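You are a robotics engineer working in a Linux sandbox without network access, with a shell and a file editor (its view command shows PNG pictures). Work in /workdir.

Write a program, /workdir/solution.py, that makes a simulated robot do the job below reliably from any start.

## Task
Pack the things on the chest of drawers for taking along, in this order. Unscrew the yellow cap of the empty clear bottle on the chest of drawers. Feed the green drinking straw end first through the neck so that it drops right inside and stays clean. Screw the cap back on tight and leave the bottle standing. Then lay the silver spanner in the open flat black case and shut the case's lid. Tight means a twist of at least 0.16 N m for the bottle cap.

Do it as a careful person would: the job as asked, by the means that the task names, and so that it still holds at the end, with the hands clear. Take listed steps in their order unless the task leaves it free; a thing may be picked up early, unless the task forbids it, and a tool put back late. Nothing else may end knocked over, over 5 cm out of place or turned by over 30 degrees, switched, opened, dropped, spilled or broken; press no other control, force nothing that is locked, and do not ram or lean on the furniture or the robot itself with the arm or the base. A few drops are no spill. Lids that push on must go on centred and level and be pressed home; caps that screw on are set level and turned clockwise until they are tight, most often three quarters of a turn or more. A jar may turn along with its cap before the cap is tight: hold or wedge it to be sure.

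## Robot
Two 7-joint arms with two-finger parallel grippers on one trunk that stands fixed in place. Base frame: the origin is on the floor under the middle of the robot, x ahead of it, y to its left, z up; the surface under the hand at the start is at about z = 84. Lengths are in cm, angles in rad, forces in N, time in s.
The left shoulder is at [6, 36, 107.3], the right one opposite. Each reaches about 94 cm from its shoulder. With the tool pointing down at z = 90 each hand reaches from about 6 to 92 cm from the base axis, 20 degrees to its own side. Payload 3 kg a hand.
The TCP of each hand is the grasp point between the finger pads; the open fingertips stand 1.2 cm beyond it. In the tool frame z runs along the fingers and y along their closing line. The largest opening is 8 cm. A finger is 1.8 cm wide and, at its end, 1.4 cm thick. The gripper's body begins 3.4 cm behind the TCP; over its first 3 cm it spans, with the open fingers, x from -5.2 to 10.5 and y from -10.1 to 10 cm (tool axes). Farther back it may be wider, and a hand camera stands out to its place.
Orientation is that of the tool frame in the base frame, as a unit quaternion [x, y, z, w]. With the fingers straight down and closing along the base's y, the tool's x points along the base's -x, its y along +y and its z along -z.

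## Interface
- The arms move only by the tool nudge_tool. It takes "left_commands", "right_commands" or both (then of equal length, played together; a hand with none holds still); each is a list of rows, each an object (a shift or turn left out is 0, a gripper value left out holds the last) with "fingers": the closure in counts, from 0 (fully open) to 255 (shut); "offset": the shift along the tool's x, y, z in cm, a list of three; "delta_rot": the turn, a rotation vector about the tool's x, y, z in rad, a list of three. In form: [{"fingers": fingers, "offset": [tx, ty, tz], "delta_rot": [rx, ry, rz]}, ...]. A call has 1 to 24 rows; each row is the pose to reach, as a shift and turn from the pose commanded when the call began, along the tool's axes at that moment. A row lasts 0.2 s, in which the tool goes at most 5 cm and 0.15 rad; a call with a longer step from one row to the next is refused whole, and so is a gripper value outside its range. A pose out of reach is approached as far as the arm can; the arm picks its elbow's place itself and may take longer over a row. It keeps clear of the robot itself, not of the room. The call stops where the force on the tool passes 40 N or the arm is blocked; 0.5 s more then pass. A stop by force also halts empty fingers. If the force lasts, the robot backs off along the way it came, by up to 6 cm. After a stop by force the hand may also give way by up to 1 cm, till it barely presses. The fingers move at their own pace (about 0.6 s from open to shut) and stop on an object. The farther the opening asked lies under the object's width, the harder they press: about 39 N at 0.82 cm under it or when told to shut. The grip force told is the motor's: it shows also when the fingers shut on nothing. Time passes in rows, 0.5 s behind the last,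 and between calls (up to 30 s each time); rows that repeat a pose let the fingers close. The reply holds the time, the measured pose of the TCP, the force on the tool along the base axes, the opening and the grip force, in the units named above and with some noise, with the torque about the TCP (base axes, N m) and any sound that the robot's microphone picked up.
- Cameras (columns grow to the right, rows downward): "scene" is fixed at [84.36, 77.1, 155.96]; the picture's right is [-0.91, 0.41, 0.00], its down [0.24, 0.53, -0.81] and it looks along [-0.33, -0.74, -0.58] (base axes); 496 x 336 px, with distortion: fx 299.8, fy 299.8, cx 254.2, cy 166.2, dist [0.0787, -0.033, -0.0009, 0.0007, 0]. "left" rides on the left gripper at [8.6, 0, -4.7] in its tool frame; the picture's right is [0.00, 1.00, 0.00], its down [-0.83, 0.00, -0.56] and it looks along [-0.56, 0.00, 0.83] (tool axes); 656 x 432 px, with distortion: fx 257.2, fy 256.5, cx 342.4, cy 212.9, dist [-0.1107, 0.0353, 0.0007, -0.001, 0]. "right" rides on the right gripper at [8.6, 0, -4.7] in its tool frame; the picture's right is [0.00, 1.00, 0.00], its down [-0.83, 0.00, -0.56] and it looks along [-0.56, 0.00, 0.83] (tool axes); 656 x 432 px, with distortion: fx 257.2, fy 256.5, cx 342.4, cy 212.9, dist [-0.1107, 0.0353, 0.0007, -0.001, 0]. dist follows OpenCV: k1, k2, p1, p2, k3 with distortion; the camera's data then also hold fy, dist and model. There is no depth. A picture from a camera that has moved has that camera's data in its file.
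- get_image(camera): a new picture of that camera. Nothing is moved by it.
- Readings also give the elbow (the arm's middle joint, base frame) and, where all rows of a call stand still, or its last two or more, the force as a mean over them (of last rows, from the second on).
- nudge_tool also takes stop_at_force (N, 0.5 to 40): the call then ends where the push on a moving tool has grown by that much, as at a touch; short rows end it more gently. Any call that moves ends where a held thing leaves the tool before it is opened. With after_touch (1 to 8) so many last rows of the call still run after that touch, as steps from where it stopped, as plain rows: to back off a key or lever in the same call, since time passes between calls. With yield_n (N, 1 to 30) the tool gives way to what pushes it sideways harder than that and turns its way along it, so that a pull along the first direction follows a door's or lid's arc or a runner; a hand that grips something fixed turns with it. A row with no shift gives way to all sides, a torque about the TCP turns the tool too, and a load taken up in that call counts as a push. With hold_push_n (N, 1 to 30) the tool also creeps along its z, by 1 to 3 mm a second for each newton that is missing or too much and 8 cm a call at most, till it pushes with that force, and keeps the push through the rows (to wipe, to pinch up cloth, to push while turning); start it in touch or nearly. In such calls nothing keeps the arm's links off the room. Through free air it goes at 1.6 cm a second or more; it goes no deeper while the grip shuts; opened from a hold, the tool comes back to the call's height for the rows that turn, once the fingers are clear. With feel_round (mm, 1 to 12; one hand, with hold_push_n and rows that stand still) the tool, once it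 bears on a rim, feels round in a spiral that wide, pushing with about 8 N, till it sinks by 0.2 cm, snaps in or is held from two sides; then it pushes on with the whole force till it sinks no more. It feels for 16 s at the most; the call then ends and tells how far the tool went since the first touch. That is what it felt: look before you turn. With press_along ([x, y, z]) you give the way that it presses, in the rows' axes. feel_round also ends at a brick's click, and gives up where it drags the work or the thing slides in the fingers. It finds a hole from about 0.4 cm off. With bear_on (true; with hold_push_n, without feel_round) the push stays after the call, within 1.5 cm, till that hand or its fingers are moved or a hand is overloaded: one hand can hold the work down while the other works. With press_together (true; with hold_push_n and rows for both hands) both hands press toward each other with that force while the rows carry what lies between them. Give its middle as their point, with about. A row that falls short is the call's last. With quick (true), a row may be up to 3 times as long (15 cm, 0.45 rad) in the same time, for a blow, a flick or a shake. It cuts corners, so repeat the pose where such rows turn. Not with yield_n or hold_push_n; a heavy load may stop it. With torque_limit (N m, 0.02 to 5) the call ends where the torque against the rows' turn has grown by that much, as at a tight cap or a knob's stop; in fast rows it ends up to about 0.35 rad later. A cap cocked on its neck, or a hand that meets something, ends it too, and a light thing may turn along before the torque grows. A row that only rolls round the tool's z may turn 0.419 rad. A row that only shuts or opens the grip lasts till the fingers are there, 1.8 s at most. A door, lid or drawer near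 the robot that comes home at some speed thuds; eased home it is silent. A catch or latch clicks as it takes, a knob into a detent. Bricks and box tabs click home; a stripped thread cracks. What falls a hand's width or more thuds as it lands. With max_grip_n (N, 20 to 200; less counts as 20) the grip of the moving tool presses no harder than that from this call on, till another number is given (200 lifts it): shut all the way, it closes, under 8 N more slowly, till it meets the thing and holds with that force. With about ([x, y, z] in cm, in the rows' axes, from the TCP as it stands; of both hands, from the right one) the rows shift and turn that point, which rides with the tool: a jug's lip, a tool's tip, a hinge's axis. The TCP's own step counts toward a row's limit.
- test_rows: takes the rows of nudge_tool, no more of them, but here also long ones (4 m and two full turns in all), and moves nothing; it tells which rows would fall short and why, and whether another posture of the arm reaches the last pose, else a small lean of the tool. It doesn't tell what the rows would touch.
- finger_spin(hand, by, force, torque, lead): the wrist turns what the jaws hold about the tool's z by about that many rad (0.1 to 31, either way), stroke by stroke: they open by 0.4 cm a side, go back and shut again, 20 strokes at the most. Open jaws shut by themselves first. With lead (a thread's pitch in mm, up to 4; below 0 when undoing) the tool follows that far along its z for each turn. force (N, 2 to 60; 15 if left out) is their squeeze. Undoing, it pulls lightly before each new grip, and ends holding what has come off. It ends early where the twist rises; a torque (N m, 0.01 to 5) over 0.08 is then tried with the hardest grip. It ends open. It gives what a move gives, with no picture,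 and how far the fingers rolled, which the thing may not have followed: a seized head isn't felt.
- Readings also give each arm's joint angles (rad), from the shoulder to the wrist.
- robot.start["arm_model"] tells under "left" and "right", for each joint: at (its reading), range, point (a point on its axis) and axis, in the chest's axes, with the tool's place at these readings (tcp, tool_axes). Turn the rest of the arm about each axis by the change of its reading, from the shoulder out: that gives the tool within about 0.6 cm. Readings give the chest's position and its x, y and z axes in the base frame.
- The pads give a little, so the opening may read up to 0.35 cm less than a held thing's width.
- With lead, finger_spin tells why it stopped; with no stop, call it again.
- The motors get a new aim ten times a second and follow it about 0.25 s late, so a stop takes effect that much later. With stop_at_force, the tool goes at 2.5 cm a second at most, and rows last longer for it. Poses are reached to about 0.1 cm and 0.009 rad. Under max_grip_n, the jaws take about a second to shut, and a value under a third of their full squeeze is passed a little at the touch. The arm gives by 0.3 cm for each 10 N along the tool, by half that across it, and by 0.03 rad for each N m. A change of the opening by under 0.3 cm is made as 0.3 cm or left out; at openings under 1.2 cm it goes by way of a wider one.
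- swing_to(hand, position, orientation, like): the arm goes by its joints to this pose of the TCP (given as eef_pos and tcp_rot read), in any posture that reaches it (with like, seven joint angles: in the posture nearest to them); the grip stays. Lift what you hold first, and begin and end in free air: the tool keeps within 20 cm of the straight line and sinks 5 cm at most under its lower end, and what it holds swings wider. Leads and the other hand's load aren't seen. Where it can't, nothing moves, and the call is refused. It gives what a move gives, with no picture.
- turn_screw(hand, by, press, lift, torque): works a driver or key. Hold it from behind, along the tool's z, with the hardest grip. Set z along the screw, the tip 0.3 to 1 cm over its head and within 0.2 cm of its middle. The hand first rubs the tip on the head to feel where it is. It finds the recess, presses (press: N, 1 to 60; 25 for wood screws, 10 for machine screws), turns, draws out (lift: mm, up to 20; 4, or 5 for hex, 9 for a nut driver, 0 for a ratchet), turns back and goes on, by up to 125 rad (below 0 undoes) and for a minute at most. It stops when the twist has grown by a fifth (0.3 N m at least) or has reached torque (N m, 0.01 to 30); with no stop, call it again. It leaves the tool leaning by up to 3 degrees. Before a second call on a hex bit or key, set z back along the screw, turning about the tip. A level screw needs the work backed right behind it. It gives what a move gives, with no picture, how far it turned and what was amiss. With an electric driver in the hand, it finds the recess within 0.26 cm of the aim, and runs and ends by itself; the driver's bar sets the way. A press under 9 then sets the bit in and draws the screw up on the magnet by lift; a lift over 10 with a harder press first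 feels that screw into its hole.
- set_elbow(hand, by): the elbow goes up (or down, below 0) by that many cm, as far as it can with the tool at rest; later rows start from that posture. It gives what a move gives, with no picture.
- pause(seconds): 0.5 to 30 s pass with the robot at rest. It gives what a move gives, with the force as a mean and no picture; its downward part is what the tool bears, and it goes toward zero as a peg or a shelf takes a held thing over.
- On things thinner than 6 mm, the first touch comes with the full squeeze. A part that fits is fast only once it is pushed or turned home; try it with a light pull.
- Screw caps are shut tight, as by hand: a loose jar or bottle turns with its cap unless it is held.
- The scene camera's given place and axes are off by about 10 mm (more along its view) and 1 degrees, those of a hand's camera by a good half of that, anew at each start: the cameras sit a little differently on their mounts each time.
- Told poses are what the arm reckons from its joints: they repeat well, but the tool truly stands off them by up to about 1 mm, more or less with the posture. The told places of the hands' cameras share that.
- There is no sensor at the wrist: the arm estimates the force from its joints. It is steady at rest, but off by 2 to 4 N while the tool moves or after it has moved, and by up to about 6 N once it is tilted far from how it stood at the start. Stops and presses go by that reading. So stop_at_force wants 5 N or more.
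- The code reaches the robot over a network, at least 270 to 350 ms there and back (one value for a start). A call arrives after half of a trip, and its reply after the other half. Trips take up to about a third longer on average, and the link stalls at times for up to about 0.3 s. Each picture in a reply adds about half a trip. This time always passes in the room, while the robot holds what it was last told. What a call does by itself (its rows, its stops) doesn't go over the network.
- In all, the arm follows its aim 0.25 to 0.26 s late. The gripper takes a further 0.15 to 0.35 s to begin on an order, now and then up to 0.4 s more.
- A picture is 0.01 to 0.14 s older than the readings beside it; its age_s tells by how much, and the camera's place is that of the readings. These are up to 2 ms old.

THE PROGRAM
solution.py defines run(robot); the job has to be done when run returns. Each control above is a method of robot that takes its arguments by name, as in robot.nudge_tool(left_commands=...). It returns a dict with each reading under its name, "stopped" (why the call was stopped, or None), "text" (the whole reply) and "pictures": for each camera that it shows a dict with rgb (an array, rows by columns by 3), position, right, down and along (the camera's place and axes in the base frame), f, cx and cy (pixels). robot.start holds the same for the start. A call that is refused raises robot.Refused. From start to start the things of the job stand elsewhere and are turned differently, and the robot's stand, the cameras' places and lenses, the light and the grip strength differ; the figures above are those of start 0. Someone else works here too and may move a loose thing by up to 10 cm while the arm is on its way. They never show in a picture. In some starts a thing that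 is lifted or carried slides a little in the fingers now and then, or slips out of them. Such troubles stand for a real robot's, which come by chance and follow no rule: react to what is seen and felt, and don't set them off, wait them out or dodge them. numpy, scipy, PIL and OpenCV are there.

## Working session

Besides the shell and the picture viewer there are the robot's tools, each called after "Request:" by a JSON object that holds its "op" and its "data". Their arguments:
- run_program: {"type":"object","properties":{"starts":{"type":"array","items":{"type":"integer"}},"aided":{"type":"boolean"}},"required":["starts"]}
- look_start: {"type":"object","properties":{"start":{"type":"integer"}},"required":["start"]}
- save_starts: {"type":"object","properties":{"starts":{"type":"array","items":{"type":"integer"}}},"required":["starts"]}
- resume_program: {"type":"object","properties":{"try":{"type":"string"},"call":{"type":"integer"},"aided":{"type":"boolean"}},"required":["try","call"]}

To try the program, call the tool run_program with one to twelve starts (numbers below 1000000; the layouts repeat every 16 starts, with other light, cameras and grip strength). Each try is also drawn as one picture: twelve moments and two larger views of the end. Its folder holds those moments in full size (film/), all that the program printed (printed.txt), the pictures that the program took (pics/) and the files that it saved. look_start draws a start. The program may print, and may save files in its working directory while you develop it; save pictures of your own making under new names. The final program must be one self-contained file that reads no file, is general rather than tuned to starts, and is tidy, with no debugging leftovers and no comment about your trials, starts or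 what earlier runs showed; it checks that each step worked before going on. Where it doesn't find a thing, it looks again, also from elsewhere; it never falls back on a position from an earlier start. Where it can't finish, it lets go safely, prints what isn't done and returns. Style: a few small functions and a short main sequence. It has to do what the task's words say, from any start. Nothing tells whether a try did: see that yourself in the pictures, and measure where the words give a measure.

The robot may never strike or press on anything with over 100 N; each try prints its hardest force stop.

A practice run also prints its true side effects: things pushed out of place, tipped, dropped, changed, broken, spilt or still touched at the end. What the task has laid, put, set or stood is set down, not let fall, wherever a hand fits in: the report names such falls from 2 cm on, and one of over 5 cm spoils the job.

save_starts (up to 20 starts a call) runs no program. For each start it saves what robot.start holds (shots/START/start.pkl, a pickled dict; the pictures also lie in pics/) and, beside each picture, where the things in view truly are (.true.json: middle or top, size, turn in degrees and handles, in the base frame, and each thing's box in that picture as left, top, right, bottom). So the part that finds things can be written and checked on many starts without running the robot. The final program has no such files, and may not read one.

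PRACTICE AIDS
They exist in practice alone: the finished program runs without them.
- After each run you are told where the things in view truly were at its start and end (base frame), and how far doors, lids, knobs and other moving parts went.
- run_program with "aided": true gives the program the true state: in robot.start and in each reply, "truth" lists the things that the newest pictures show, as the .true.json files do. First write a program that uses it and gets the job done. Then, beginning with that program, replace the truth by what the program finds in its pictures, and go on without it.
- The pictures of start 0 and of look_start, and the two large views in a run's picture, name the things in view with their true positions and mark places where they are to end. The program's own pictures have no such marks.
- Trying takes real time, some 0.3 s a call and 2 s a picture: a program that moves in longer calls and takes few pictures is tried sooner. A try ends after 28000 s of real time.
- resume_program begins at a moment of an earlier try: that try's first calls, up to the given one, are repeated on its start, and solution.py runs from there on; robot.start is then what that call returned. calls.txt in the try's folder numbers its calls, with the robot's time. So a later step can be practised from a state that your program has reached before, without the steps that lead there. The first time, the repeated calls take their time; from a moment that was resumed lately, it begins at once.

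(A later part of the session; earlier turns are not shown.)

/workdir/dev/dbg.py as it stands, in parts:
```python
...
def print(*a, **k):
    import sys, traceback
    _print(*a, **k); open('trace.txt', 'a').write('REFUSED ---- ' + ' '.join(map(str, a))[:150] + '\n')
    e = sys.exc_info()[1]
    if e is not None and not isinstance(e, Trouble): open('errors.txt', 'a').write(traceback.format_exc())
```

Request:
{"op": "run_program", "data": {"starts": [76,77,78,79,80,81,82,83,84,85,86,87], "aided": false}}

```text
start 76: the program ran to its end; ended at 357 s after 170 calls; force stops 1, the hardest at 40 N; side effects: none; picture: runs/038_start76/film.png
truly, at the start (base frame, cm): empty bottle middle [73.4, -1.7, 95.2], turned -28.0 degrees; drinking straw middle [81.1, 17.5, 84.3], turned 135.0 degrees; spare bottle top [73.4, -1.7, 84.4], turned -28.0 degrees; spanner middle [55.4, -6.2, 84.3], turned 14.0 degrees; tool case top [65.8, -14.8, 84.4], turned -135.0 degrees; tool case lid middle [73.1, -22.2, 92.8], turned to 115.0 degrees (shut 0.0, open 115.0); bottle cap middle [73.4, -1.7, 106.0], turned -28.0 degrees
truly, at the end (base frame, cm): empty bottle middle [73.7, -1.7, 95.2], turned -27.0 degrees; drinking straw middle [74.0, -2.2, 95.1], turned 164.0 degrees; spare bottle top [73.7, -1.7, 84.4], turned -27.0 degrees; spanner middle [64.5, -13.5, 84.7], turned 45.0 degrees; tool case top [65.8, -14.9, 84.4], turned -135.0 degrees; tool case lid middle [65.8, -14.8, 88.6], turned to -0.0 degrees (shut 0.0, open 115.0); bottle cap middle [73.7, -1.7, 106.0], turned 149.0 degrees; tool case middle [65.8, -14.9, 85.7], turned -135.0 degrees; desk fan plug middle [102.3, -9.0, 104.0], turned -135.0 degrees
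truly, parts that move: tool case lid turns from 0 (shut) to 115 (open) degrees: 115 at the start, -0 to 115 on the way, -0 at the end; desk fan vanes turns from 0 (shut) to 180 (open) degrees: 0 at the start, 0 to 0 on the way, 0 at the end; top chest drawer slides from 0 (shut) to 343 (open) mm: 0 at the start, 0 to 0 on the way, 0 at the end; desk fan speed dial turns from 0 (shut) to 120 (open) degrees: 0 at the start, 0 to 0 on the way, 0 at the end
Done.

start 77: the program ran to its end; ended at 402 s after 190 calls; force stops 0; side effects: none; picture: runs/038_start77/film.png
truly, at the start (base frame, cm): empty bottle middle [82.0, -7.1, 95.2], turned -55.0 degrees; drinking straw middle [81.1, 17.5, 84.3], turned 135.0 degrees; spare bottle top [82.0, -7.1, 84.4], turned -55.0 degrees; spanner middle [65.3, -3.9, 84.3], turned -74.0 degrees; tool case top [63.3, -25.5, 84.4], turned 155.0 degrees; tool case lid middle [59.0, -34.9, 92.8], turned to 115.0 degrees (shut 0.0, open 115.0); bottle cap middle [82.0, -7.1, 106.0], turned -55.0 degrees; tool case middle [63.3, -25.5, 85.7], turned 155.0 degrees
truly, at the end (base frame, cm): empty bottle middle [81.7, -7.1, 95.2], turned -53.0 degrees; drinking straw middle [82.3, -6.9, 95.1], turned 141.0 degrees; spare bottle top [81.7, -7.1, 84.4], turned -53.0 degrees; tool case top [63.3, -25.5, 84.4], turned 155.0 degrees; tool case lid middle [63.3, -25.5, 88.6], turned to -0.0 degrees (shut 0.0, open 115.0); tool case middle [63.3, -25.5, 85.7], turned 155.0 degrees; bottle cap middle [81.7, -7.1, 106.0], turned -71.0 degrees; desk fan plug middle [102.3, -9.0, 104.0], turned -135.0 degrees
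truly, parts that move: tool case lid turns from 0 (shut) to 115 (open) degrees: 115 at the start, -0 to 115 on the way, -0 at the end; desk fan vanes turns from 0 (shut) to 180 (open) degrees: 0 at the start, 0 to 0 on the way, 0 at the end; top chest drawer slides from 0 (shut) to 343 (open) mm: 0 at the start, 0 to 0 on the way, 0 at the end; desk fan speed dial turns from 0 (shut) to 120 (open) degrees: 0 at the start, 0 to 0 on the way, 0 at the end
Done.

start 78: the program ran to its end; ended at 391 s after 175 calls; force stops 0; side effects: none; picture: runs/038_start78/film.png
truly, at the start (base frame, cm): empty bottle middle [81.1, 12.0, 95.2], turned -22.0 degrees; drinking straw middle [77.6, 28.1, 84.3], turned 135.0 degrees; spare bottle top [81.1, 12.0, 84.4], turned -22.0 degrees; spanner middle [59.9, 16.3, 84.3], turned -88.0 degrees; tool case top [68.9, -4.0, 84.4], turned 166.0 degrees; tool case lid middle [66.4, -14.0, 92.8], turned to 115.0 degrees (shut 0.0, open 115.0)
truly, at the end (base frame, cm): empty bottle middle [80.6, 11.9, 95.2], turned -23.0 degrees; drinking straw middle [80.9, 11.9, 95.1], turned 170.0 degrees; spare bottle top [80.6, 11.9, 84.4], turned -23.0 degrees; tool case top [69.0, -3.8, 84.4], turned 166.0 degrees; tool case lid middle [69.0, -3.8, 88.6], turned to -0.0 degrees (shut 0.0, open 115.0); bottle cap middle [80.6, 11.9, 106.0], turned 146.0 degrees; tool case middle [69.0, -3.8, 85.7], turned 166.0 degrees; desk fan plug middle [98.8, 1.6, 104.0], turned -135.0 degrees; desk fan cord middle [101.4, 7.9, 87.8]; top chest drawer middle [73.9, 18.0, 71.4], slid to 0.0 (shut 0.0, open 34.3); desk fan vanes middle [95.3, 29.7, 110.5], turned to 0.0 degrees (shut 0.0, open 180.0); desk fan middle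 [98.7, 27.3, 103.9], turned -125.0 degrees; desk fan speed dial middle [92.9, 31.3, 88.7], turned to 0.0 degrees (shut 0.0, open 120.0)
truly, parts that move: tool case lid turns from 0 (shut) to 115 (open) degrees: 115 at the start, -0 to 115 on the way, -0 at the end; desk fan vanes turns from 0 (shut) to 180 (open) degrees: 0 at the start, 0 to 0 on the way, 0 at the end; top chest drawer slides from 0 (shut) to 343 (open) mm: 0 at the start, 0 to 0 on the way, 0 at the end; desk fan speed dial turns from 0 (shut) to 120 (open) degrees: 0 at the start, 0 to 0 on the way, 0 at the end; second chest drawer slides from 0 (shut) to 343 (open) mm: 0 at the start, 0 to 0 on the way, 0 at the end
Done.

start 79: the program ran to its end; ended at 392 s after 182 calls; force stops 0; side effects: none; picture: runs/038_start79/film.png
truly, at the start (base frame, cm): empty bottle middle [70.4, 9.8, 95.2], turned 35.0 degrees; drinking straw middle [74.0, 24.5, 84.3], turned 135.0 degrees; spare bottle top [70.4, 9.8, 84.4], turned 35.0 degrees; spanner middle [43.6, 4.7, 84.3], turned -104.0 degrees; tool case top [57.1, -15.1, 84.4], turned 122.0 degrees; tool case lid middle [48.4, -20.6, 92.8], turned to 115.0 degrees (shut 0.0, open 115.0); bottle cap middle [70.4, 9.8, 106.0], turned 35.0 degrees
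truly, at the end (base frame, cm): empty bottle middle [70.3, 10.2, 95.2], turned 27.0 degrees; drinking straw middle [70.5, 10.1, 95.1], turned 148.0 degrees; spare bottle top [70.3, 10.2, 84.4], turned 27.0 degrees; spanner middle [58.3, -14.3, 84.7], turned -56.0 degrees; tool case top [57.1, -15.1, 84.4], turned 122.0 degrees; tool case lid middle [57.2, -15.1, 88.6], turned to -0.0 degrees (shut 0.0, open 115.0); tool case middle [57.1, -15.1, 85.7], turned 122.0 degrees; bottle cap middle [70.3, 10.2, 106.0], turned -141.0 degrees; desk fan plug middle [95.3, -1.9, 104.0], turned -135.0 degrees; desk fan cord middle [97.8, 4.4, 87.8]; top chest drawer middle [70.3, 14.5, 71.4], slid to 0.0 (shut 0.0, open 34.3)
truly, parts that move: tool case lid turns from 0 (shut) to 115 (open) degrees: 115 at the start, -0 to 115 on the way, -0 at the end; desk fan vanes turns from 0 (shut) to 180 (open) degrees: 0 at the start, 0 to 0 on the way, 0 at the end; top chest drawer slides from 0 (shut) to 343 (open) mm: 0 at the start, 0 to 0 on the way, 0 at the end; desk fan speed dial turns from 0 (shut) to 120 (open) degrees: 0 at the start, 0 to 0 on the way, 0 at the end
Done.

start 80: the program ran to its end; ended at 342 s after 151 calls; force stops 0; side effects: none; picture: runs/038_start80/film.png
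truly, at the start (base frame, cm): empty bottle middle [65.0, 5.4, 95.2], turned 145.0 degrees; drinking straw middle [74.0, 24.5, 84.3], turned 135.0 degrees; spare bottle top [65.0, 5.4, 84.4], turned 145.0 degrees; spanner middle [58.5, 18.2, 84.3], turned 62.0 degrees; tool case top [56.5, -10.4, 84.4], turned -119.0 degrees; tool case lid middle [65.6, -15.4, 92.8], turned to 115.0 degrees (shut 0.0, open 115.0); bottle cap middle [65.0, 5.4, 106.0], turned 145.0 degrees
truly, at the end (base frame, cm): empty bottle middle [65.0, 5.7, 95.2], turned 141.0 degrees; drinking straw middle [64.9, 5.6, 95.1], turned 173.0 degrees; spare bottle top [65.0, 5.7, 84.4], turned 141.0 degrees; tool case top [56.6, -10.4, 84.4], turned -119.0 degrees; tool case lid middle [56.5, -10.3, 88.6], turned to -0.0 degrees (shut 0.0, open 115.0); tool case middle [56.6, -10.4, 85.7], turned -119.0 degrees; bottle cap middle [65.0, 5.7, 106.0], turned -9.0 degrees; top chest drawer middle [70.3, 14.5, 71.4], slid to 0.0 (shut 0.0, open 34.3); desk fan plug middle [95.3, -1.9, 104.0], turned -135.0 degrees
truly, parts that move: tool case lid turns from 0 (shut) to 115 (open) degrees: 115 at the start, -0 to 115 on the way, -0 at the end; desk fan vanes turns from 0 (shut) to 180 (open) degrees: 0 at the start, 0 to 0 on the way, 0 at the end; top chest drawer slides from 0 (shut) to 343 (open) mm: 0 at the start, 0 to 0 on the way, 0 at the end; desk fan speed dial turns from 0 (shut) to 120 (open) degrees: 0 at the start, 0 to 0 on the way, 0 at the end
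Done.

start 81: the program ran to its end; ended at 399 s after 190 calls; force stops 0; side effects: none; picture: runs/038_start81/film.png
truly, at the start (base frame, cm): empty bottle middle [83.2, -7.7, 95.2], turned -27.0 degrees; drinking straw middle [77.6, 21.0, 84.3], turned 135.0 degrees; spare bottle top [83.2, -7.7, 84.4], turned -27.0 degrees; spanner middle [41.7, -4.8, 84.3], turned -120.0 degrees; tool case top [58.3, -17.0, 84.4], turned -40.0 degrees; tool case lid middle [65.0, -9.1, 92.8], turned to 115.0 degrees (shut 0.0, open 115.0); bottle cap middle [83.2, -7.7, 106.0], turned -27.0 degrees
truly, at the end (base frame, cm): empty bottle middle [83.3, -7.5, 95.2], turned -33.0 degrees; drinking straw middle [83.3, -6.9, 95.1], turned 106.0 degrees; spare bottle top [83.3, -7.5, 84.4], turned -33.0 degrees; spanner middle [57.6, -18.6, 84.7], turned 142.0 degrees; tool case lid middle [58.4, -17.0, 88.6], turned to -0.0 degrees (shut 0.0, open 115.0); tool case middle [58.4, -17.0, 85.7], turned -40.0 degrees; bottle cap middle [83.3, -7.5, 106.0], turned -46.0 degrees
truly, parts that move: tool case lid turns from 0 (shut) to 115 (open) degrees: 115 at the start, -0 to 115 on the way, -0 at the end; desk fan vanes turns from 0 (shut) to 180 (open) degrees: 0 at the start, 0 to 0 on the way, 0 at the end; top chest drawer slides from 0 (shut) to 343 (open) mm: 0 at the start, 0 to 0 on the way, 0 at the end; desk fan speed dial turns from 0 (shut) to 120 (open) degrees: 0 at the start, 0 to 0 on the way, 0 at the end; second chest drawer slides from 0 (shut) to 343 (open) mm: 0 at the start, 0 to 0 on the way, 0 at the end
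Done.

start 82: the program ran to its end; ended at 377 s after 159 calls; force stops 0; side effects: none; picture: runs/038_start82/film.png
truly, at the start (base frame, cm): empty bottle middle [74.8, -8.8, 95.2], turned 48.0 degrees; drinking straw middle [81.1, 17.5, 84.3], turned 135.0 degrees; spare bottle top [74.8, -8.8, 84.4], turned 48.0 degrees; spanner middle [56.7, -1.0, 84.3], turned 127.0 degrees; tool case top [62.8, -23.9, 84.4], turned 147.0 degrees; tool case lid middle [57.2, -32.6, 92.8], turned to 115.0 degrees (shut 0.0, open 115.0); bottle cap middle [74.8, -8.8, 106.0], turned 48.0 degrees
truly, at the end (base frame, cm): empty bottle middle [74.8, -8.6, 95.2], turned 47.0 degrees; drinking straw middle [74.9, -8.5, 95.1], turned 171.0 degrees; spare bottle top [74.8, -8.6, 84.4], turned 47.0 degrees; tool case top [62.8, -23.9, 84.4], turned 147.0 degrees; tool case lid middle [62.8, -23.8, 88.6], turned to -0.0 degrees (shut 0.0, open 115.0); bottle cap middle [74.8, -8.6, 106.0], turned -85.0 degrees; tool case middle [62.8, -23.9, 85.7], turned 147.0 degrees; desk fan plug middle [102.3, -9.0, 104.0], turned -135.0 degrees; top chest drawer middle [77.4, 7.4, 71.4], slid to 0.0 (shut 0.0, open 34.3)
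truly, parts that move: tool case lid turns from 0 (shut) to 115 (open) degrees: 115 at the start, -0 to 115 on the way, -0 at the end; desk fan vanes turns from 0 (shut) to 180 (open) degrees: 0 at the start, 0 to 0 on the way, 0 at the end; top chest drawer slides from 0 (shut) to 343 (open) mm: 0 at the start, 0 to 0 on the way, 0 at the end; desk fan speed dial turns from 0 (shut) to 120 (open) degrees: 0 at the start, 0 to 0 on the way, 0 at the end; second chest drawer slides from 0 (shut) to 343 (open) mm: 0 at the start, 0 to 0 on the way, 0 at the end
Done.

start 83: the program ran to its end; ended at 397 s after 179 calls; force stops 0; side effects: none; picture: runs/038_start83/film.png
truly, at the start (base frame, cm): empty bottle middle [58.3, 11.4, 95.2], turned -76.0 degrees; drinking straw middle [77.6, 21.0, 84.3], turned 135.0 degrees; spare bottle top [58.3, 11.4, 84.4], turned -76.0 degrees; spanner middle [44.3, -4.1, 84.3], turned -121.0 degrees; tool case top [67.8, -9.7, 84.4], turned 36.0 degrees; tool case lid middle [61.8, -1.3, 92.8], turned to 115.0 degrees (shut 0.0, open 115.0); bottle cap middle [58.3, 11.4, 106.0], turned -76.0 degrees
truly, at the end (base frame, cm): empty bottle middle [58.5, 11.5, 95.2], turned -75.0 degrees; drinking straw middle [58.7, 11.6, 95.1], turned 126.0 degrees; spare bottle top [58.5, 11.5, 84.4], turned -75.0 degrees; spanner middle [69.0, -11.6, 84.7], turned -144.0 degrees; tool case lid middle [68.2, -10.1, 88.6], turned to -0.0 degrees (shut 0.0, open 115.0); tool case middle [68.2, -10.0, 85.7], turned 35.0 degrees; bottle cap middle [58.5, 11.5, 106.0], turned -108.0 degrees; desk fan plug middle [98.8, -5.5, 104.0], turned -135.0 degrees; desk fan cord middle [101.4, 0.9, 87.8]; top chest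 drawer middle [73.9, 11.0, 71.4], slid to 0.0 (shut 0.0, open 34.3); desk fan middle [98.7, 20.2, 103.9], turned -125.0 degrees; desk fan vanes middle [95.3, 22.6, 110.5], turned to 0.0 degrees (shut 0.0, open 180.0)
truly, parts that move: tool case lid turns from 0 (shut) to 115 (open) degrees: 115 at the start, -0 to 115 on the way, -0 at the end; desk fan vanes turns from 0 (shut) to 180 (open) degrees: 0 at the start, 0 to 0 on the way, 0 at the end; top chest drawer slides from 0 (shut) to 343 (open) mm: 0 at the start, 0 to 0 on the way, 0 at the end; desk fan speed dial turns from 0 (shut) to 120 (open) degrees: 0 at the start, 0 to 0 on the way, 0 at the end; second chest drawer slides from 0 (shut) to 343 (open) mm: 0 at the start, 0 to 0 on the way, 0 at the end
Done.

start 84: the program ran to its end; ended at 334 s after 152 calls; force stops 0; side effects: none; picture: runs/038_start84/film.png
truly, at the start (base frame, cm): empty bottle middle [69.3, 3.0, 95.2], turned 24.0 degrees; drinking straw middle [77.6, 21.0, 84.3], turned 135.0 degrees; spare bottle top [69.3, 3.0, 84.4], turned 24.0 degrees; spanner middle [55.2, -2.3, 84.3], turned 41.0 degrees; tool case top [65.5, -15.2, 84.4], turned -55.0 degrees; tool case lid middle [74.0, -9.2, 92.8], turned to 115.0 degrees (shut 0.0, open 115.0); bottle cap middle [69.3, 3.0, 106.0], turned 24.0 degrees
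truly, at the end (base frame, cm): empty bottle middle [69.5, 2.7, 95.2], turned 31.0 degrees; drinking straw middle [69.8, 2.8, 95.1], turned -175.0 degrees; spare bottle top [69.5, 2.7, 84.4], turned 31.0 degrees; spanner middle [65.1, -16.6, 84.7], turned -51.0 degrees; tool case lid middle [65.5, -15.3, 88.6], turned to -0.0 degrees (shut 0.0, open 115.0); tool case middle [65.6, -15.2, 85.7], turned -55.0 degrees; bottle cap middle [69.5, 2.7, 106.0], turned -170.0 degrees; desk fan plug middle [98.8, -5.5, 104.0], turned -135.0 degrees
truly, parts that move: tool case lid turns from 0 (shut) to 115 (open) degrees: 115 at the start, -0 to 115 on the way, -0 at the end; desk fan vanes turns from 0 (shut) to 180 (open) degrees: 0 at the start, 0 to 0 on the way, 0 at the end; top chest drawer slides from 0 (shut) to 343 (open) mm: 0 at the start, 0 to 0 on the way, 0 at the end; desk fan speed dial turns from 0 (shut) to 120 (open) degrees: 0 at the start, 0 to 0 on the way, 0 at the end; second chest drawer slides from 0 (shut) to 343 (open) mm: 0 at the start, 0 to 0 on the way, 0 at the end
Done.

start 85: the program ran to its end; ended at 343 s after 156 calls; force stops 0; side effects: none; picture: runs/038_start85/film.png
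truly, at the start (base frame, cm): empty bottle middle [70.6, 0.2, 95.2], turned 111.0 degrees; drinking straw middle [74.0, 24.5, 84.3], turned 135.0 degrees; spare bottle top [70.6, 0.2, 84.4], turned 111.0 degrees; spanner middle [54.9, 4.3, 84.3], turned 67.0 degrees; tool case top [60.0, -18.6, 84.4], turned 16.0 degrees; tool case lid middle [57.1, -8.7, 92.8], turned to 115.0 degrees (shut 0.0, open 115.0); bottle cap middle [70.6, 0.2, 106.0], turned 111.0 degrees
truly, at the end (base frame, cm): empty bottle middle [70.7, 0.2, 95.2], turned 113.0 degrees; drinking straw middle [71.1, 0.3, 95.1], turned -166.0 degrees; spare bottle top [70.7, 0.2, 84.4], turned 113.0 degrees; tool case top [60.0, -18.6, 84.4], turned 16.0 degrees; tool case lid middle [60.1, -18.7, 88.6], turned to -0.0 degrees (shut 0.0, open 115.0); tool case middle [60.0, -18.6, 85.7], turned 16.0 degrees; bottle cap middle [70.7, 0.2, 106.0], turned -64.0 degrees; desk fan plug middle [95.3, -1.9, 104.0], turned -135.0 degrees
truly, parts that move: tool case lid turns from 0 (shut) to 115 (open) degrees: 115 at the start, -0 to 115 on the way, -0 at the end; desk fan vanes turns from 0 (shut) to 180 (open) degrees: 0 at the start, 0 to 0 on the way, 0 at the end; top chest drawer slides from 0 (shut) to 343 (open) mm: 0 at the start, 0 to 0 on the way, 0 at the end; desk fan speed dial turns from 0 (shut) to 120 (open) degrees: 0 at the start, 0 to 0 on the way, 0 at the end; second chest drawer slides from 0 (shut) to 343 (open) mm: 0 at the start, 0 to 0 on the way, 0 at the end
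Done.

start 86: the program ran to its end; ended at 425 s after 193 calls; force stops 0; side effects: none; picture: runs/038_start86/film.png
truly, at the start (base frame, cm): empty bottle middle [63.6, 16.3, 95.2], turned 95.0 degrees; drinking straw middle [77.6, 21.0, 84.3], turned 135.0 degrees; spare bottle top [63.6, 16.3, 84.4], turned 95.0 degrees; spanner middle [55.2, 1.3, 84.3], turned 65.0 degrees; tool case top [64.9, -19.9, 84.4], turned 73.0 degrees; tool case lid middle [55.0, -16.9, 92.8], turned to 115.0 degrees (shut 0.0, open 115.0); bottle cap middle [63.6, 16.3, 106.0], turned 95.0 degrees
truly, at the end (base frame, cm): empty bottle middle [63.4, 16.2, 95.2], turned 89.0 degrees; drinking straw middle [63.6, 16.4, 95.1], turned 152.0 degrees; spare bottle top [63.4, 16.2, 84.4], turned 89.0 degrees; tool case top [65.0, -19.9, 84.4], turned 73.0 degrees; tool case lid middle [65.1, -20.0, 88.6], turned to -0.0 degrees (shut 0.0, open 115.0); tool case middle [65.0, -19.9, 85.7], turned 73.0 degrees; desk fan plug middle [98.8, -5.5, 104.0], turned -135.0 degrees; bottle cap middle [63.4, 16.2, 106.0], turned -59.0 degrees; desk fan cord middle [101.4, 0.9, 87.8]; top chest drawer middle [73.9, 11.0, 71.4], slid to 0.0 (shut 0.0, open 34.3)
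truly, parts that move: tool case lid turns from 0 (shut) to 115 (open) degrees: 115 at the start, -0 to 115 on the way, -0 at the end; desk fan vanes turns from 0 (shut) to 180 (open) degrees: 0 at the start, 0 to 0 on the way, 0 at the end; top chest drawer slides from 0 (shut) to 343 (open) mm: 0 at the start, 0 to 0 on the way, 0 at the end; desk fan speed dial turns from 0 (shut) to 120 (open) degrees: 0 at the start, 0 to 0 on the way, 0 at the end; second chest drawer slides from 0 (shut) to 343 (open) mm: 0 at the start, 0 to 0 on the way, 0 at the end
Done.

start 87: the program ran to its end; ended at 435 s after 211 calls; force stops 0; side effects: none; picture: runs/038_start87/film.png
truly, at the start (base frame, cm): empty bottle middle [62.5, 58.1, 95.2], turned 162.0 degrees; drinking straw middle [35.0, 69.7, 84.3], turned 180.0 degrees; spare bottle top [62.5, 58.1, 84.4], turned 162.0 degrees; spanner middle [33.2, 38.8, 84.3], turned 118.0 degrees; tool case top [55.4, 34.4, 84.4], turned -82.0 degrees; tool case lid middle [65.6, 35.9, 92.8], turned to 115.0 degrees (shut 0.0, open 115.0); bottle cap middle [62.5, 58.1, 106.0], turned 162.0 degrees; desk fan plug middle [68.7, 66.0, 104.0], turned -90.0 degrees; desk fan vanes middle [46.4, 83.3, 110.5], turned to 0.0 degrees (shut 0.0, open 180.0)
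truly, at the end (base frame, cm): empty bottle middle [61.5, 56.9, 95.2], turned 163.0 degrees; drinking straw middle [61.7, 57.1, 95.1], turned 153.0 degrees; spare bottle top [61.5, 56.9, 84.4], turned 163.0 degrees; tool case top [55.8, 34.0, 84.4], turned -86.0 degrees; tool case lid middle [55.7, 34.0, 88.6], turned to -0.0 degrees (shut 0.0, open 115.0); tool case middle [55.8, 34.0, 85.7], turned -86.0 degrees; bottle cap middle [61.5, 56.9, 106.0], turned -178.0 degrees; top chest drawer middle [39.5, 60.0, 71.4], slid to 0.0 (shut 0.0, open 34.3); desk fan plug middle [68.7, 66.0, 104.0], turned -90.0 degrees; desk fan vanes middle [46.4, 83.3, 110.5], turned to 0.0 degrees (shut 0.0, open 180.0)
truly, parts that move: tool case lid turns from 0 (shut) to 115 (open) degrees: 115 at the start, -0 to 115 on the way, -0 at the end; desk fan vanes turns from 0 (shut) to 180 (open) degrees: 0 at the start, 0 to 0 on the way, 0 at the end; desk fan speed dial turns from 0 (shut) to 120 (open) degrees: 0 at the start, 0 to 0 on the way, 0 at the end; top chest drawer slides from 0 (shut) to 343 (open) mm: 0 at the start, 0 to 0 on the way, 0 at the end; second chest drawer slides from 0 (shut) to 343 (open) mm: 0 at the start, 0 to 0 on the way, 0 at the end
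Done.
```

```bash
cd /workdir/runs/038_start76 && ls && cat printed.txt && tail -40 calls.txt | cut -c1-260
```

```text
calls.txt
film
film.png
pics
printed.txt
solution.py
Done.
131 293.2 s get_image
132 295.0 s nudge_tool
133 295.3 s get_image
134 297.9 s nudge_tool
135 299.3 s nudge_tool
136 301.3 s nudge_tool
137 303.1 s swing_to
138 304.2 s nudge_tool
139 304.4 s get_image
140 305.8 s nudge_tool
141 306.2 s get_image
142 307.7 s nudge_tool
143 309.9 s nudge_tool
144 310.9 s nudge_tool
145 312.6 s nudge_tool
146 314.5 s nudge_tool
147 314.8 s get_image
148 318.6 s swing_to
149 320.1 s nudge_tool
150 320.3 s get_image
151 321.9 s nudge_tool
152 322.4 s get_image
153 325.0 s nudge_tool
154 330.6 s nudge_tool
155 331.8 s nudge_tool
156 333.2 s nudge_tool
157 334.9 s swing_to
158 335.2 s get_image
159 338.1 s swing_to
160 338.4 s get_image
161 341.1 s swing_to
162 341.4 s get_image
163 345.4 s swing_to
164 347.2 s nudge_tool
165 347.5 s get_image
166 349.4 s nudge_tool
167 349.9 s get_image
168 351.5 s nudge_tool
169 354.6 s nudge_tool
170 356.5 s nudge_tool
```

View /workdir/runs/038_start76/film.png

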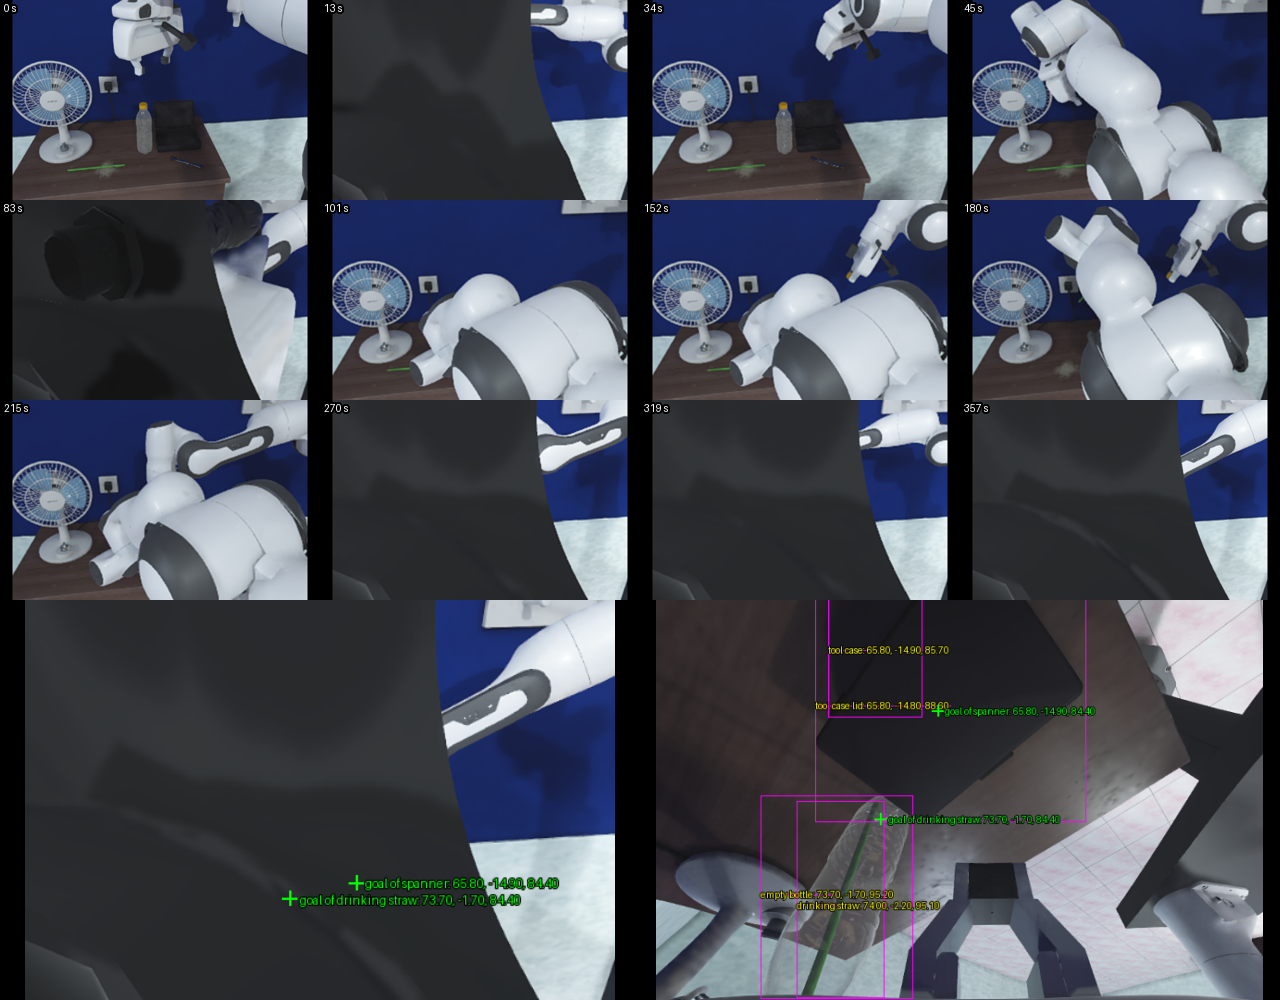

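```bash
cd /workdir && cp solution.py dev/clean_038.py && cat > solution.py <<'E'
def run(robot):
    print(robot.start['text'][:900])
E
sed -n 40,130p runs/038_start76/calls.txt | tr '\n' ';'
```

```text
40 82.8 s nudge_tool;41 85.5 s nudge_tool;42 87.1 s nudge_tool;43 89.0 s nudge_tool;44 89.3 s get_image;45 92.4 s swing_to;46 95.8 s swing_to;47 96.7 s nudge_tool;48 97.2 s get_image;49 98.8 s nudge_tool;50 99.1 s get_image;51 100.8 s nudge_tool;52 102.6 s nudge_tool;53 106.0 s swing_to;54 107.0 s nudge_tool;55 107.3 s get_image;56 108.8 s nudge_tool;57 109.0 s get_image;58 110.5 s nudge_tool;59 143.2 s finger_spin;60 144.4 s nudge_tool;61 150.1 s swing_to;62 150.4 s get_image;63 151.8 s nudge_tool;64 153.8 s nudge_tool;65 154.1 s get_image;66 154.6 s get_image;67 156.9 s nudge_tool;68 160.2 s swing_to;69 162.7 s swing_to;70 165.3 s swing_to;71 166.8 s nudge_tool;72 167.1 s get_image;73 169.0 s nudge_tool;74 169.3 s get_image;75 171.7 s nudge_tool;76 173.1 s nudge_tool;77 175.1 s nudge_tool;78 175.4 s get_image;79 179.6 s swing_to;80 181.4 s swing_to;81 183.3 s swing_to;82 183.6 s get_image;83 184.1 s get_image;84 185.9 s nudge_tool;85 186.2 s get_image;86 186.7 s get_image;87 188.6 s nudge_tool;88 192.4 s nudge_tool;89 193.8 s nudge_tool;90 195.8 s nudge_tool;91 196.0 s get_image;92 196.5 s get_image;93 202.2 s swing_to;94 203.8 s nudge_tool;95 204.0 s get_image;96 205.7 s nudge_tool;97 206.0 s get_image;98 207.8 s nudge_tool;99 209.7 s nudge_tool;100 212.3 s swing_to;101 213.3 s nudge_tool;102 213.6 s get_image;103 215.1 s nudge_tool;104 215.4 s get_image;105 216.6 s nudge_tool;106 218.6 s nudge_tool;107 255.7 s finger_spin;108 257.0 s nudge_tool;109 259.8 s nudge_tool;110 261.2 s nudge_tool;111 263.2 s nudge_tool;112 263.5 s get_image;113 264.0 s get_image;114 267.9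 s swing_to;115 269.6 s swing_to;116 270.6 s nudge_tool;117 270.9 s get_image;118 272.5 s nudge_tool;119 272.8 s get_image;120 274.3 s nudge_tool;121 275.9 s nudge_tool;122 279.5 s nudge_tool;123 282.1 s nudge_tool;124 283.7 s nudge_tool;125 285.5 s nudge_tool;126 285.8 s get_image;127 288.0 s swing_to;128 288.3 s get_image;129 291.4 s swing_to;130 292.9 s nudge_tool;
```

Request:
{"op": "resume_program", "data": {"try": "038_start76", "call": 169, "aided": true}}

```text
start 76: the program ran to its end; ended at 355 s after 0 calls; force stops 1, the hardest at 40 N; side effects: tool case lid is still touched; picture: runs/039_start76/film.png
truly, at the start (base frame, cm): empty bottle middle [73.4, -1.7, 95.2], turned -28.0 degrees; drinking straw middle [81.1, 17.5, 84.3], turned 135.0 degrees; spare bottle top [73.4, -1.7, 84.4], turned -28.0 degrees; spanner middle [55.4, -6.2, 84.3], turned 14.0 degrees; tool case top [65.8, -14.8, 84.4], turned -135.0 degrees; tool case lid middle [73.1, -22.2, 92.8], turned to 115.0 degrees (shut 0.0, open 115.0); bottle cap middle [73.4, -1.7, 106.0], turned -28.0 degrees
truly, at the end (base frame, cm): empty bottle middle [73.7, -1.7, 95.2], turned -27.0 degrees; drinking straw middle [74.0, -2.2, 95.1], turned 164.0 degrees; spare bottle top [73.7, -1.7, 84.4], turned -27.0 degrees; spanner middle [64.5, -13.5, 84.7], turned 45.0 degrees; tool case top [65.8, -14.9, 84.4], turned -135.0 degrees; tool case lid middle [65.8, -14.8, 88.6], turned to -0.0 degrees (shut 0.0, open 115.0); tool case middle [65.8, -14.9, 85.7], turned -135.0 degrees; bottle cap middle [73.7, -1.7, 106.0], turned 149.0 degrees; top chest drawer middle [77.4, 7.4, 71.4], slid to 0.0 (shut 0.0, open 34.3); desk fan plug middle [102.3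, -9.0, 104.0], turned -135.0 degrees; desk fan cord middle [104.9, -2.7, 87.8]; second chest drawer middle [77.4, 7.5, 54.0], slid to 0.0 (shut 0.0, open 34.3)
truly, parts that move: tool case lid turns from 0 (shut) to 115 (open) degrees: 115 at the start, -0 to 115 on the way, -0 at the end; desk fan vanes turns from 0 (shut) to 180 (open) degrees: 0 at the start, 0 to 0 on the way, 0 at the end; top chest drawer slides from 0 (shut) to 343 (open) mm: 0 at the start, 0 to 0 on the way, 0 at the end; desk fan speed dial turns from 0 (shut) to 120 (open) degrees: 0 at the start, 0 to 0 on the way, 0 at the end; second chest drawer slides from 0 (shut) to 343 (open) mm: 0 at the start, 0 to 0 on the way, 0 at the end
t: 354.6
left_eef_pos: [19.99, 59.98, 137.96]
left_tcp_rot: [0.389, 0.921, 0.001, 0.0]
left_wrist_force: [-0.3, -0.7, 0.3]
left_wrist_torque: [0.18, 0.09, -0.08]
left_width: 7.96
left_grip_force: 0.0
left_joint angles: [-0.684, -0.71, -0.173, 1.885, -0.124, 1.957, -1.662]
left_elbow: [-6.09, 27.99, 136.51]
right_eef_pos: [62.6, -11.83, 90.22]
right_tcp_rot: [-0.706, 0.708, 0.001, -0.002]
right_wrist_force: [0.0, -1.0, 2.1]
right_wrist_torque: [-0.02, -0.03, 0.09]
right_width: 0.0
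right_grip_force: 19.5
right_joint angles: [0.349, 0.414, 0.056, 1.963, -0.033, 0.77, -1.141]
right_elbow: [24.88, -28.59, 132.91]
right joints allow a turn about the tool's z of: [3.84, -2.967]
chest position: [0.0, -0.0, 107.3]
chest axes: [[1.0, 0.0, 0.0], [0.0, 1.0, 0.0], [0.0, 0.0, 1.0]]
heard: click
stops so far: 1, the hardest at 40 N
stopped in row 12 (right hand): the force on the tool changed by as muc
```

```bash
cd /workdir && cat > solution.py <<'E'
def run(robot):
    t = robot.start['text']
    print(t[t.index('chest axes'):][60:700], robot.start['right_eef_pos'], robot.start['right_wrist_force'])
E
grep -l "stops so far" runs/*/trace.txt | head -30
```

```text
runs/017_start3/trace.txt
runs/018_start17/trace.txt
runs/018_start29/trace.txt
runs/021_start35/trace.txt
runs/033_start39/trace.txt
runs/033_start46/trace.txt
runs/033_start47/trace.txt
```

Request:
{"op": "resume_program", "data": {"try": "038_start76", "call": 169, "aided": true}}

```text
start 76: the program ran to its end; ended at 355 s after 0 calls; force stops 0; side effects: tool case lid is still touched; picture: runs/040_start76/film.png
truly, at the start (base frame, cm): empty bottle middle [73.4, -1.7, 95.2], turned -28.0 degrees; drinking straw middle [81.1, 17.5, 84.3], turned 135.0 degrees; spare bottle top [73.4, -1.7, 84.4], turned -28.0 degrees; spanner middle [55.4, -6.2, 84.3], turned 14.0 degrees; tool case top [65.8, -14.8, 84.4], turned -135.0 degrees; tool case lid middle [73.1, -22.2, 92.8], turned to 115.0 degrees (shut 0.0, open 115.0); bottle cap middle [73.4, -1.7, 106.0], turned -28.0 degrees
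truly, at the end (base frame, cm): empty bottle middle [73.7, -1.7, 95.2], turned -27.0 degrees; drinking straw middle [74.0, -2.2, 95.1], turned 164.0 degrees; spare bottle top [73.7, -1.7, 84.4], turned -27.0 degrees; spanner middle [64.5, -13.5, 84.7], turned 45.0 degrees; tool case top [65.8, -14.9, 84.4], turned -135.0 degrees; tool case lid middle [65.8, -14.8, 88.6], turned to -0.0 degrees (shut 0.0, open 115.0); tool case middle [65.8, -14.9, 85.7], turned -135.0 degrees; bottle cap middle [73.7, -1.7, 106.0], turned 149.0 degrees; top chest drawer middle [77.4, 7.4, 71.4], slid to 0.0 (shut 0.0, open 34.3); desk fan plug middle [102.3, -9.0, 104.0], turned -135.0 degrees; desk fan cord middle [104.9, -2.7, 87.8]; second chest drawer middle [77.4, 7.5, 54.0], slid to 0.0 (shut 0.0, open 34.3)
truly, parts that move: tool case lid turns from 0 (shut) to 115 (open) degrees: 115 at the start, -0 to 115 on the way, -0 at the end; top chest drawer slides from 0 (shut) to 343 (open) mm: 0 at the start, 0 to 0 on the way, 0 at the end; second chest drawer slides from 0 (shut) to 343 (open) mm: 0 at the start, 0 to 0 on the way, 0 at the end
0]]
heard: click
stops so far: 1, the hardest at 40 N
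stopped in row 12 (right hand): the force on the tool changed by as much as was asked; the commanded pose now lies on the row's line, as far along as the tool got [62.6, -11.83, 90.22] [0.0, -1.0, 2.1]
```

Request:
{"op": "resume_program", "data": {"try": "038_start76", "call": 168, "aided": true}}

```text
start 76: the program ran to its end; ended at 352 s after 0 calls; force stops 1, the hardest at 40 N; side effects: none; picture: runs/041_start76/film.png
truly, at the start (base frame, cm): empty bottle middle [73.4, -1.7, 95.2], turned -28.0 degrees; drinking straw middle [81.1, 17.5, 84.3], turned 135.0 degrees; spare bottle top [73.4, -1.7, 84.4], turned -28.0 degrees; spanner middle [55.4, -6.2, 84.3], turned 14.0 degrees; tool case top [65.8, -14.8, 84.4], turned -135.0 degrees; tool case lid middle [73.1, -22.2, 92.8], turned to 115.0 degrees (shut 0.0, open 115.0); bottle cap middle [73.4, -1.7, 106.0], turned -28.0 degrees
truly, at the end (base frame, cm): empty bottle middle [73.7, -1.7, 95.2], turned -27.0 degrees; drinking straw middle [74.0, -2.2, 95.1], turned 164.0 degrees; spare bottle top [73.7, -1.7, 84.4], turned -27.0 degrees; spanner middle [64.5, -13.5, 84.7], turned 45.0 degrees; tool case top [65.8, -14.8, 84.4], turned -135.0 degrees; tool case lid middle [65.8, -14.8, 88.9], turned to 2.6 degrees (shut 0.0, open 115.0); tool case middle [65.8, -14.8, 85.7], turned -135.0 degrees; bottle cap middle [73.7, -1.7, 106.0], turned 149.0 degrees; top chest drawer middle [77.4, 7.4, 71.4], slid to 0.0 (shut 0.0, open 34.3); desk fan plug middle [102.3, -9.0, 104.0], turned -135.0 degrees; desk fan cord middle [104.9, -2.7, 87.8]; second chest drawer middle [77.4, 7.5, 54.0], slid to 0.0 (shut 0.0, open 34.3)
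truly, parts that move: tool case lid turns from 0 (shut) to 115 (open) degrees: 115 at the start, 2.6 to 115 on the way, 2.6 at the end; desk fan vanes turns from 0 (shut) to 180 (open) degrees: 0 at the start, 0 to 0 on the way, 0 at the end; top chest drawer slides from 0 (shut) to 343 (open) mm: 0 at the start, 0 to 0 on the way, 0 at the end; desk fan speed dial turns from 0 (shut) to 120 (open) degrees: 0 at the start, 0 to 0 on the way, 0 at the end; second chest drawer slides from 0 (shut) to 343 (open) mm: 0 at the start, 0 to 0 on the way, 0 at the end
0.0, 1.0]]
stops so far: 1, the hardest at 40 N [62.59, -11.88, 91.74] [-0.1, -0.6, 1.4]
```

```bash
cd /workdir && for r in 033_start39 033_start46 033_start47 021_start35; do grep -m1 "stops so far" runs/$r/trace.txt | cut -c1-420; done; grep -h "touch<latch" runs/037*/trace.txt | cut -c1-200
```

```text
79 t170.2 move<pick_straw<feed_straw<attempt L  [34.99, 61.65, 85.28] F[-0.4, 1.2, -0.7] w2.5 g0.1 {'stopped': 'stopped in row 2 (left hand): the force on the tool passed its limit at 40 N (the readings are from after the stop); the commanded pose is now the measured one', 'stops so far': '1, the hardest at 40 N', 'stopped in row 2 (left hand)': 'the force on the tool passed its limit at 40 N (the readings are from a
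167 t361.0 grip<let_go<lay_spanner<attempt R {'max_grip_n': 200} [69.11, -1.64, 86.24] F[0.7, -0.2, -1.7] w1.43 g0.2 {'stopped': 'stopped in row 1 (right hand): the force on the tool passed its limit at 40 N (the readings are from after the stop); the commanded pose is now the measured one', 'stops so far': '1, the hardest at 40 N', 'stopped in row 1 (right hand)': 'the force on the tool passed its limit at 40 N (the
160 t347.9 grip<let_go<lay_spanner<attempt R {'max_grip_n': 200} [59.38, -14.27, 86.34] F[-0.4, 1.1, 1.9] w1.66 g0.0 {'stopped': 'stopped in row 1 (right hand): the force on the tool passed its limit at 40 N (the readings are from after the stop); the commanded pose is now the measured one', 'stops so far': '1, the hardest at 40 N', 'stopped in row 1 (right hand)': 'the force on the tool passed its limit at 40 N (the
178 t397.4 move<slide_case<put_case_back<attempt R  [67.85, -7.89, 90.4] F[2.0, -0.7, 0.7] w0.0 g0.1 {'stopped': 'stopped in row 23 (right hand): the force on the tool passed its limit at 42 N (the readings are from after the stop); the commanded pose is now the measured one', 'stops so far': '1, the hardest at 42 N', 'stopped in row 23 (right hand)': 'the force on the tool passed its limit at 42 N (the readings are 
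207 t443.4 move<lift<touch<latch_lid<attempt R {'stop_at_force': 8} [65.4, -21.51, 90.72] F[0.5, -1.5, 3.3] w0.0 g29.1 {'stopped': "stopped in row 9 (right hand): the force on the tool changed by as m
209 t447.3 move<lift<touch<latch_lid<attempt R {'stop_at_force': 16} [65.47, -21.47, 90.69] F[-2.4, -2.5, 2.7] w0.0 g29.3 {'stopped': "stopped in row 10 (right hand): the force on the tool changed by 
211 t451.9 move<lift<touch<latch_lid<attempt R {'stop_at_force': 25} [65.42, -21.46, 90.21] F[-1.4, 0.4, 4.2] w0.0 g29.1 {'stopped': "stopped in row 13 (right hand): the force on the tool changed by a
200 t423.0 move<lift<touch<latch_lid<attempt R {'stop_at_force': 8} [69.95, 0.16, 90.18] F[-0.7, -0.9, 2.0] w0.0 g25.4 {'stopped': "stopped in row 13 (right hand): the force on the tool changed by as 
157 t349.8 move<lift<touch<latch_lid<attempt R {'stop_at_force': 8} [52.58, -8.8, 90.68] F[0.7, -0.8, 2.0] w0.0 g23.9 {'stopped': "stopped in row 9 (right hand): the force on the tool changed by as mu
159 t353.9 move<lift<touch<latch_lid<attempt R {'stop_at_force': 16} [52.63, -8.77, 90.21] F[0.4, -1.2, 0.8] w0.0 g23.2 {'stopped': "stopped in row 11 (right hand): the force on the tool changed by as
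166 t348.4 move<lift<touch<latch_lid<attempt R {'stop_at_force': 8} [65.62, -20.2, 90.68] F[-0.1, -0.8, 2.3] w0.0 g18.5 {'stopped': "stopped in row 10 (right hand): the force on the tool changed by as
168 t352.4 move<lift<touch<latch_lid<attempt R {'stop_at_force': 16} [65.56, -20.19, 90.19] F[-0.9, -0.9, 1.5] w0.0 g19.0 {'stopped': "stopped in row 11 (right hand): the force on the tool changed by 
156 t341.0 move<lift<touch<latch_lid<attempt R {'stop_at_force': 8} [61.88, -17.54, 90.23] F[0.1, 0.4, -0.8] w0.0 g24.6 {'stopped': "stopped in row 11 (right hand): the force on the tool changed by as
193 t430.9 move<lift<touch<latch_lid<attempt R {'stop_at_force': 8} [61.13, -22.99, 90.69] F[0.1, 0.1, 2.9] w0.0 g27.3 {'stopped': "stopped in row 9 (right hand): the force on the tool changed by as m
195 t435.0 move<lift<touch<latch_lid<attempt R {'stop_at_force': 16} [61.15, -23.02, 90.23] F[-0.4, -0.6, -1.5] w0.0 g26.6 {'stopped': "stopped in row 11 (right hand): the force on the tool changed by
182 t407.2 move<lift<touch<latch_lid<attempt R {'stop_at_force': 8} [63.98, -20.16, 90.27] F[0.9, 0.0, 0.0] w0.0 g32.3 {'stopped': "stopped in row 11 (right hand): the force on the tool changed by as 
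177 t375.1 move<lift<touch<latch_lid<attempt R {'stop_at_force': 8} [65.06, -19.58, 90.21] F[0.3, 0.5, 2.5] w0.0 g20.7 {'stopped': "stopped in row 12 (right hand): the force on the tool changed by as 
205 t426.7 move<lift<touch<latch_lid<attempt R {'stop_at_force': 8} [76.42, -13.75, 90.74] F[-1.2, 0.1, 3.6] w0.0 g19.7 {'stopped': "stopped in row 10 (right hand): the force on the tool changed by as
207 t431.1 move<lift<touch<latch_lid<attempt R {'stop_at_force': 16} [76.44, -13.81, 90.23] F[2.0, -0.8, 3.2] w0.0 g19.8 {'stopped': "stopped in row 13 (right hand): the force on the tool changed by a
```

Request:
{"op": "resume_program", "data": {"try": "038_start76", "call": 145, "aided": true}}

```text
start 76: the program ran to its end; ended at 313 s after 0 calls; force stops 1, the hardest at 40 N; side effects: none; picture: runs/042_start76/film.png
truly, at the start (base frame, cm): empty bottle middle [73.4, -1.7, 95.2], turned -28.0 degrees; drinking straw middle [81.1, 17.5, 84.3], turned 135.0 degrees; spare bottle top [73.4, -1.7, 84.4], turned -28.0 degrees; spanner middle [55.4, -6.2, 84.3], turned 14.0 degrees; tool case top [65.8, -14.8, 84.4], turned -135.0 degrees; tool case lid middle [73.1, -22.2, 92.8], turned to 115.0 degrees (shut 0.0, open 115.0); bottle cap middle [73.4, -1.7, 106.0], turned -28.0 degrees
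truly, at the end (base frame, cm): empty bottle middle [73.7, -1.7, 95.2], turned -27.0 degrees; drinking straw middle [74.0, -2.2, 95.1], turned 164.0 degrees; spare bottle top [73.7, -1.7, 84.4], turned -27.0 degrees; spanner middle [64.5, -13.5, 84.7], turned 45.0 degrees; tool case top [65.8, -14.8, 84.4], turned -135.0 degrees; tool case lid middle [73.1, -22.2, 92.8], turned to 115.0 degrees (shut 0.0, open 115.0); tool case middle [65.8, -14.8, 85.7], turned -135.0 degrees; bottle cap middle [73.7, -1.7, 106.0], turned 149.0 degrees; top chest drawer middle [77.4, 7.4, 71.4], slid to 0.0 (shut 0.0, open 34.3); second chest drawer middle [77.4, 7.5, 54.0], slid to 0.0 (shut 0.0, open 34.3); desk fan plug middle [102.3, -9.0, 104.0], turned -135.0 degrees; desk fan cord middle [104.9, -2.7, 87.8]
truly, parts that move: tool case lid turns from 0 (shut) to 115 (open) degrees: 115 at the start, 115 to 115 on the way, 115 at the end; desk fan vanes turns from 0 (shut) to 180 (open) degrees: 0 at the start, 0 to 0 on the way, 0 at the end; top chest drawer slides from 0 (shut) to 343 (open) mm: 0 at the start, 0 to 0 on the way, 0 at the end; desk fan speed dial turns from 0 (shut) to 120 (open) degrees: 0 at the start, 0 to 0 on the way, 0 at the end; second chest drawer slides from 0 (shut) to 343 (open) mm: 0 at the start, 0 to 0 on the way, 0 at the end
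0]]
stops so far: 1, the hardest at 40 N [64.44, -13.27, 86.51] [0.4, -1.2, -2.1]
```

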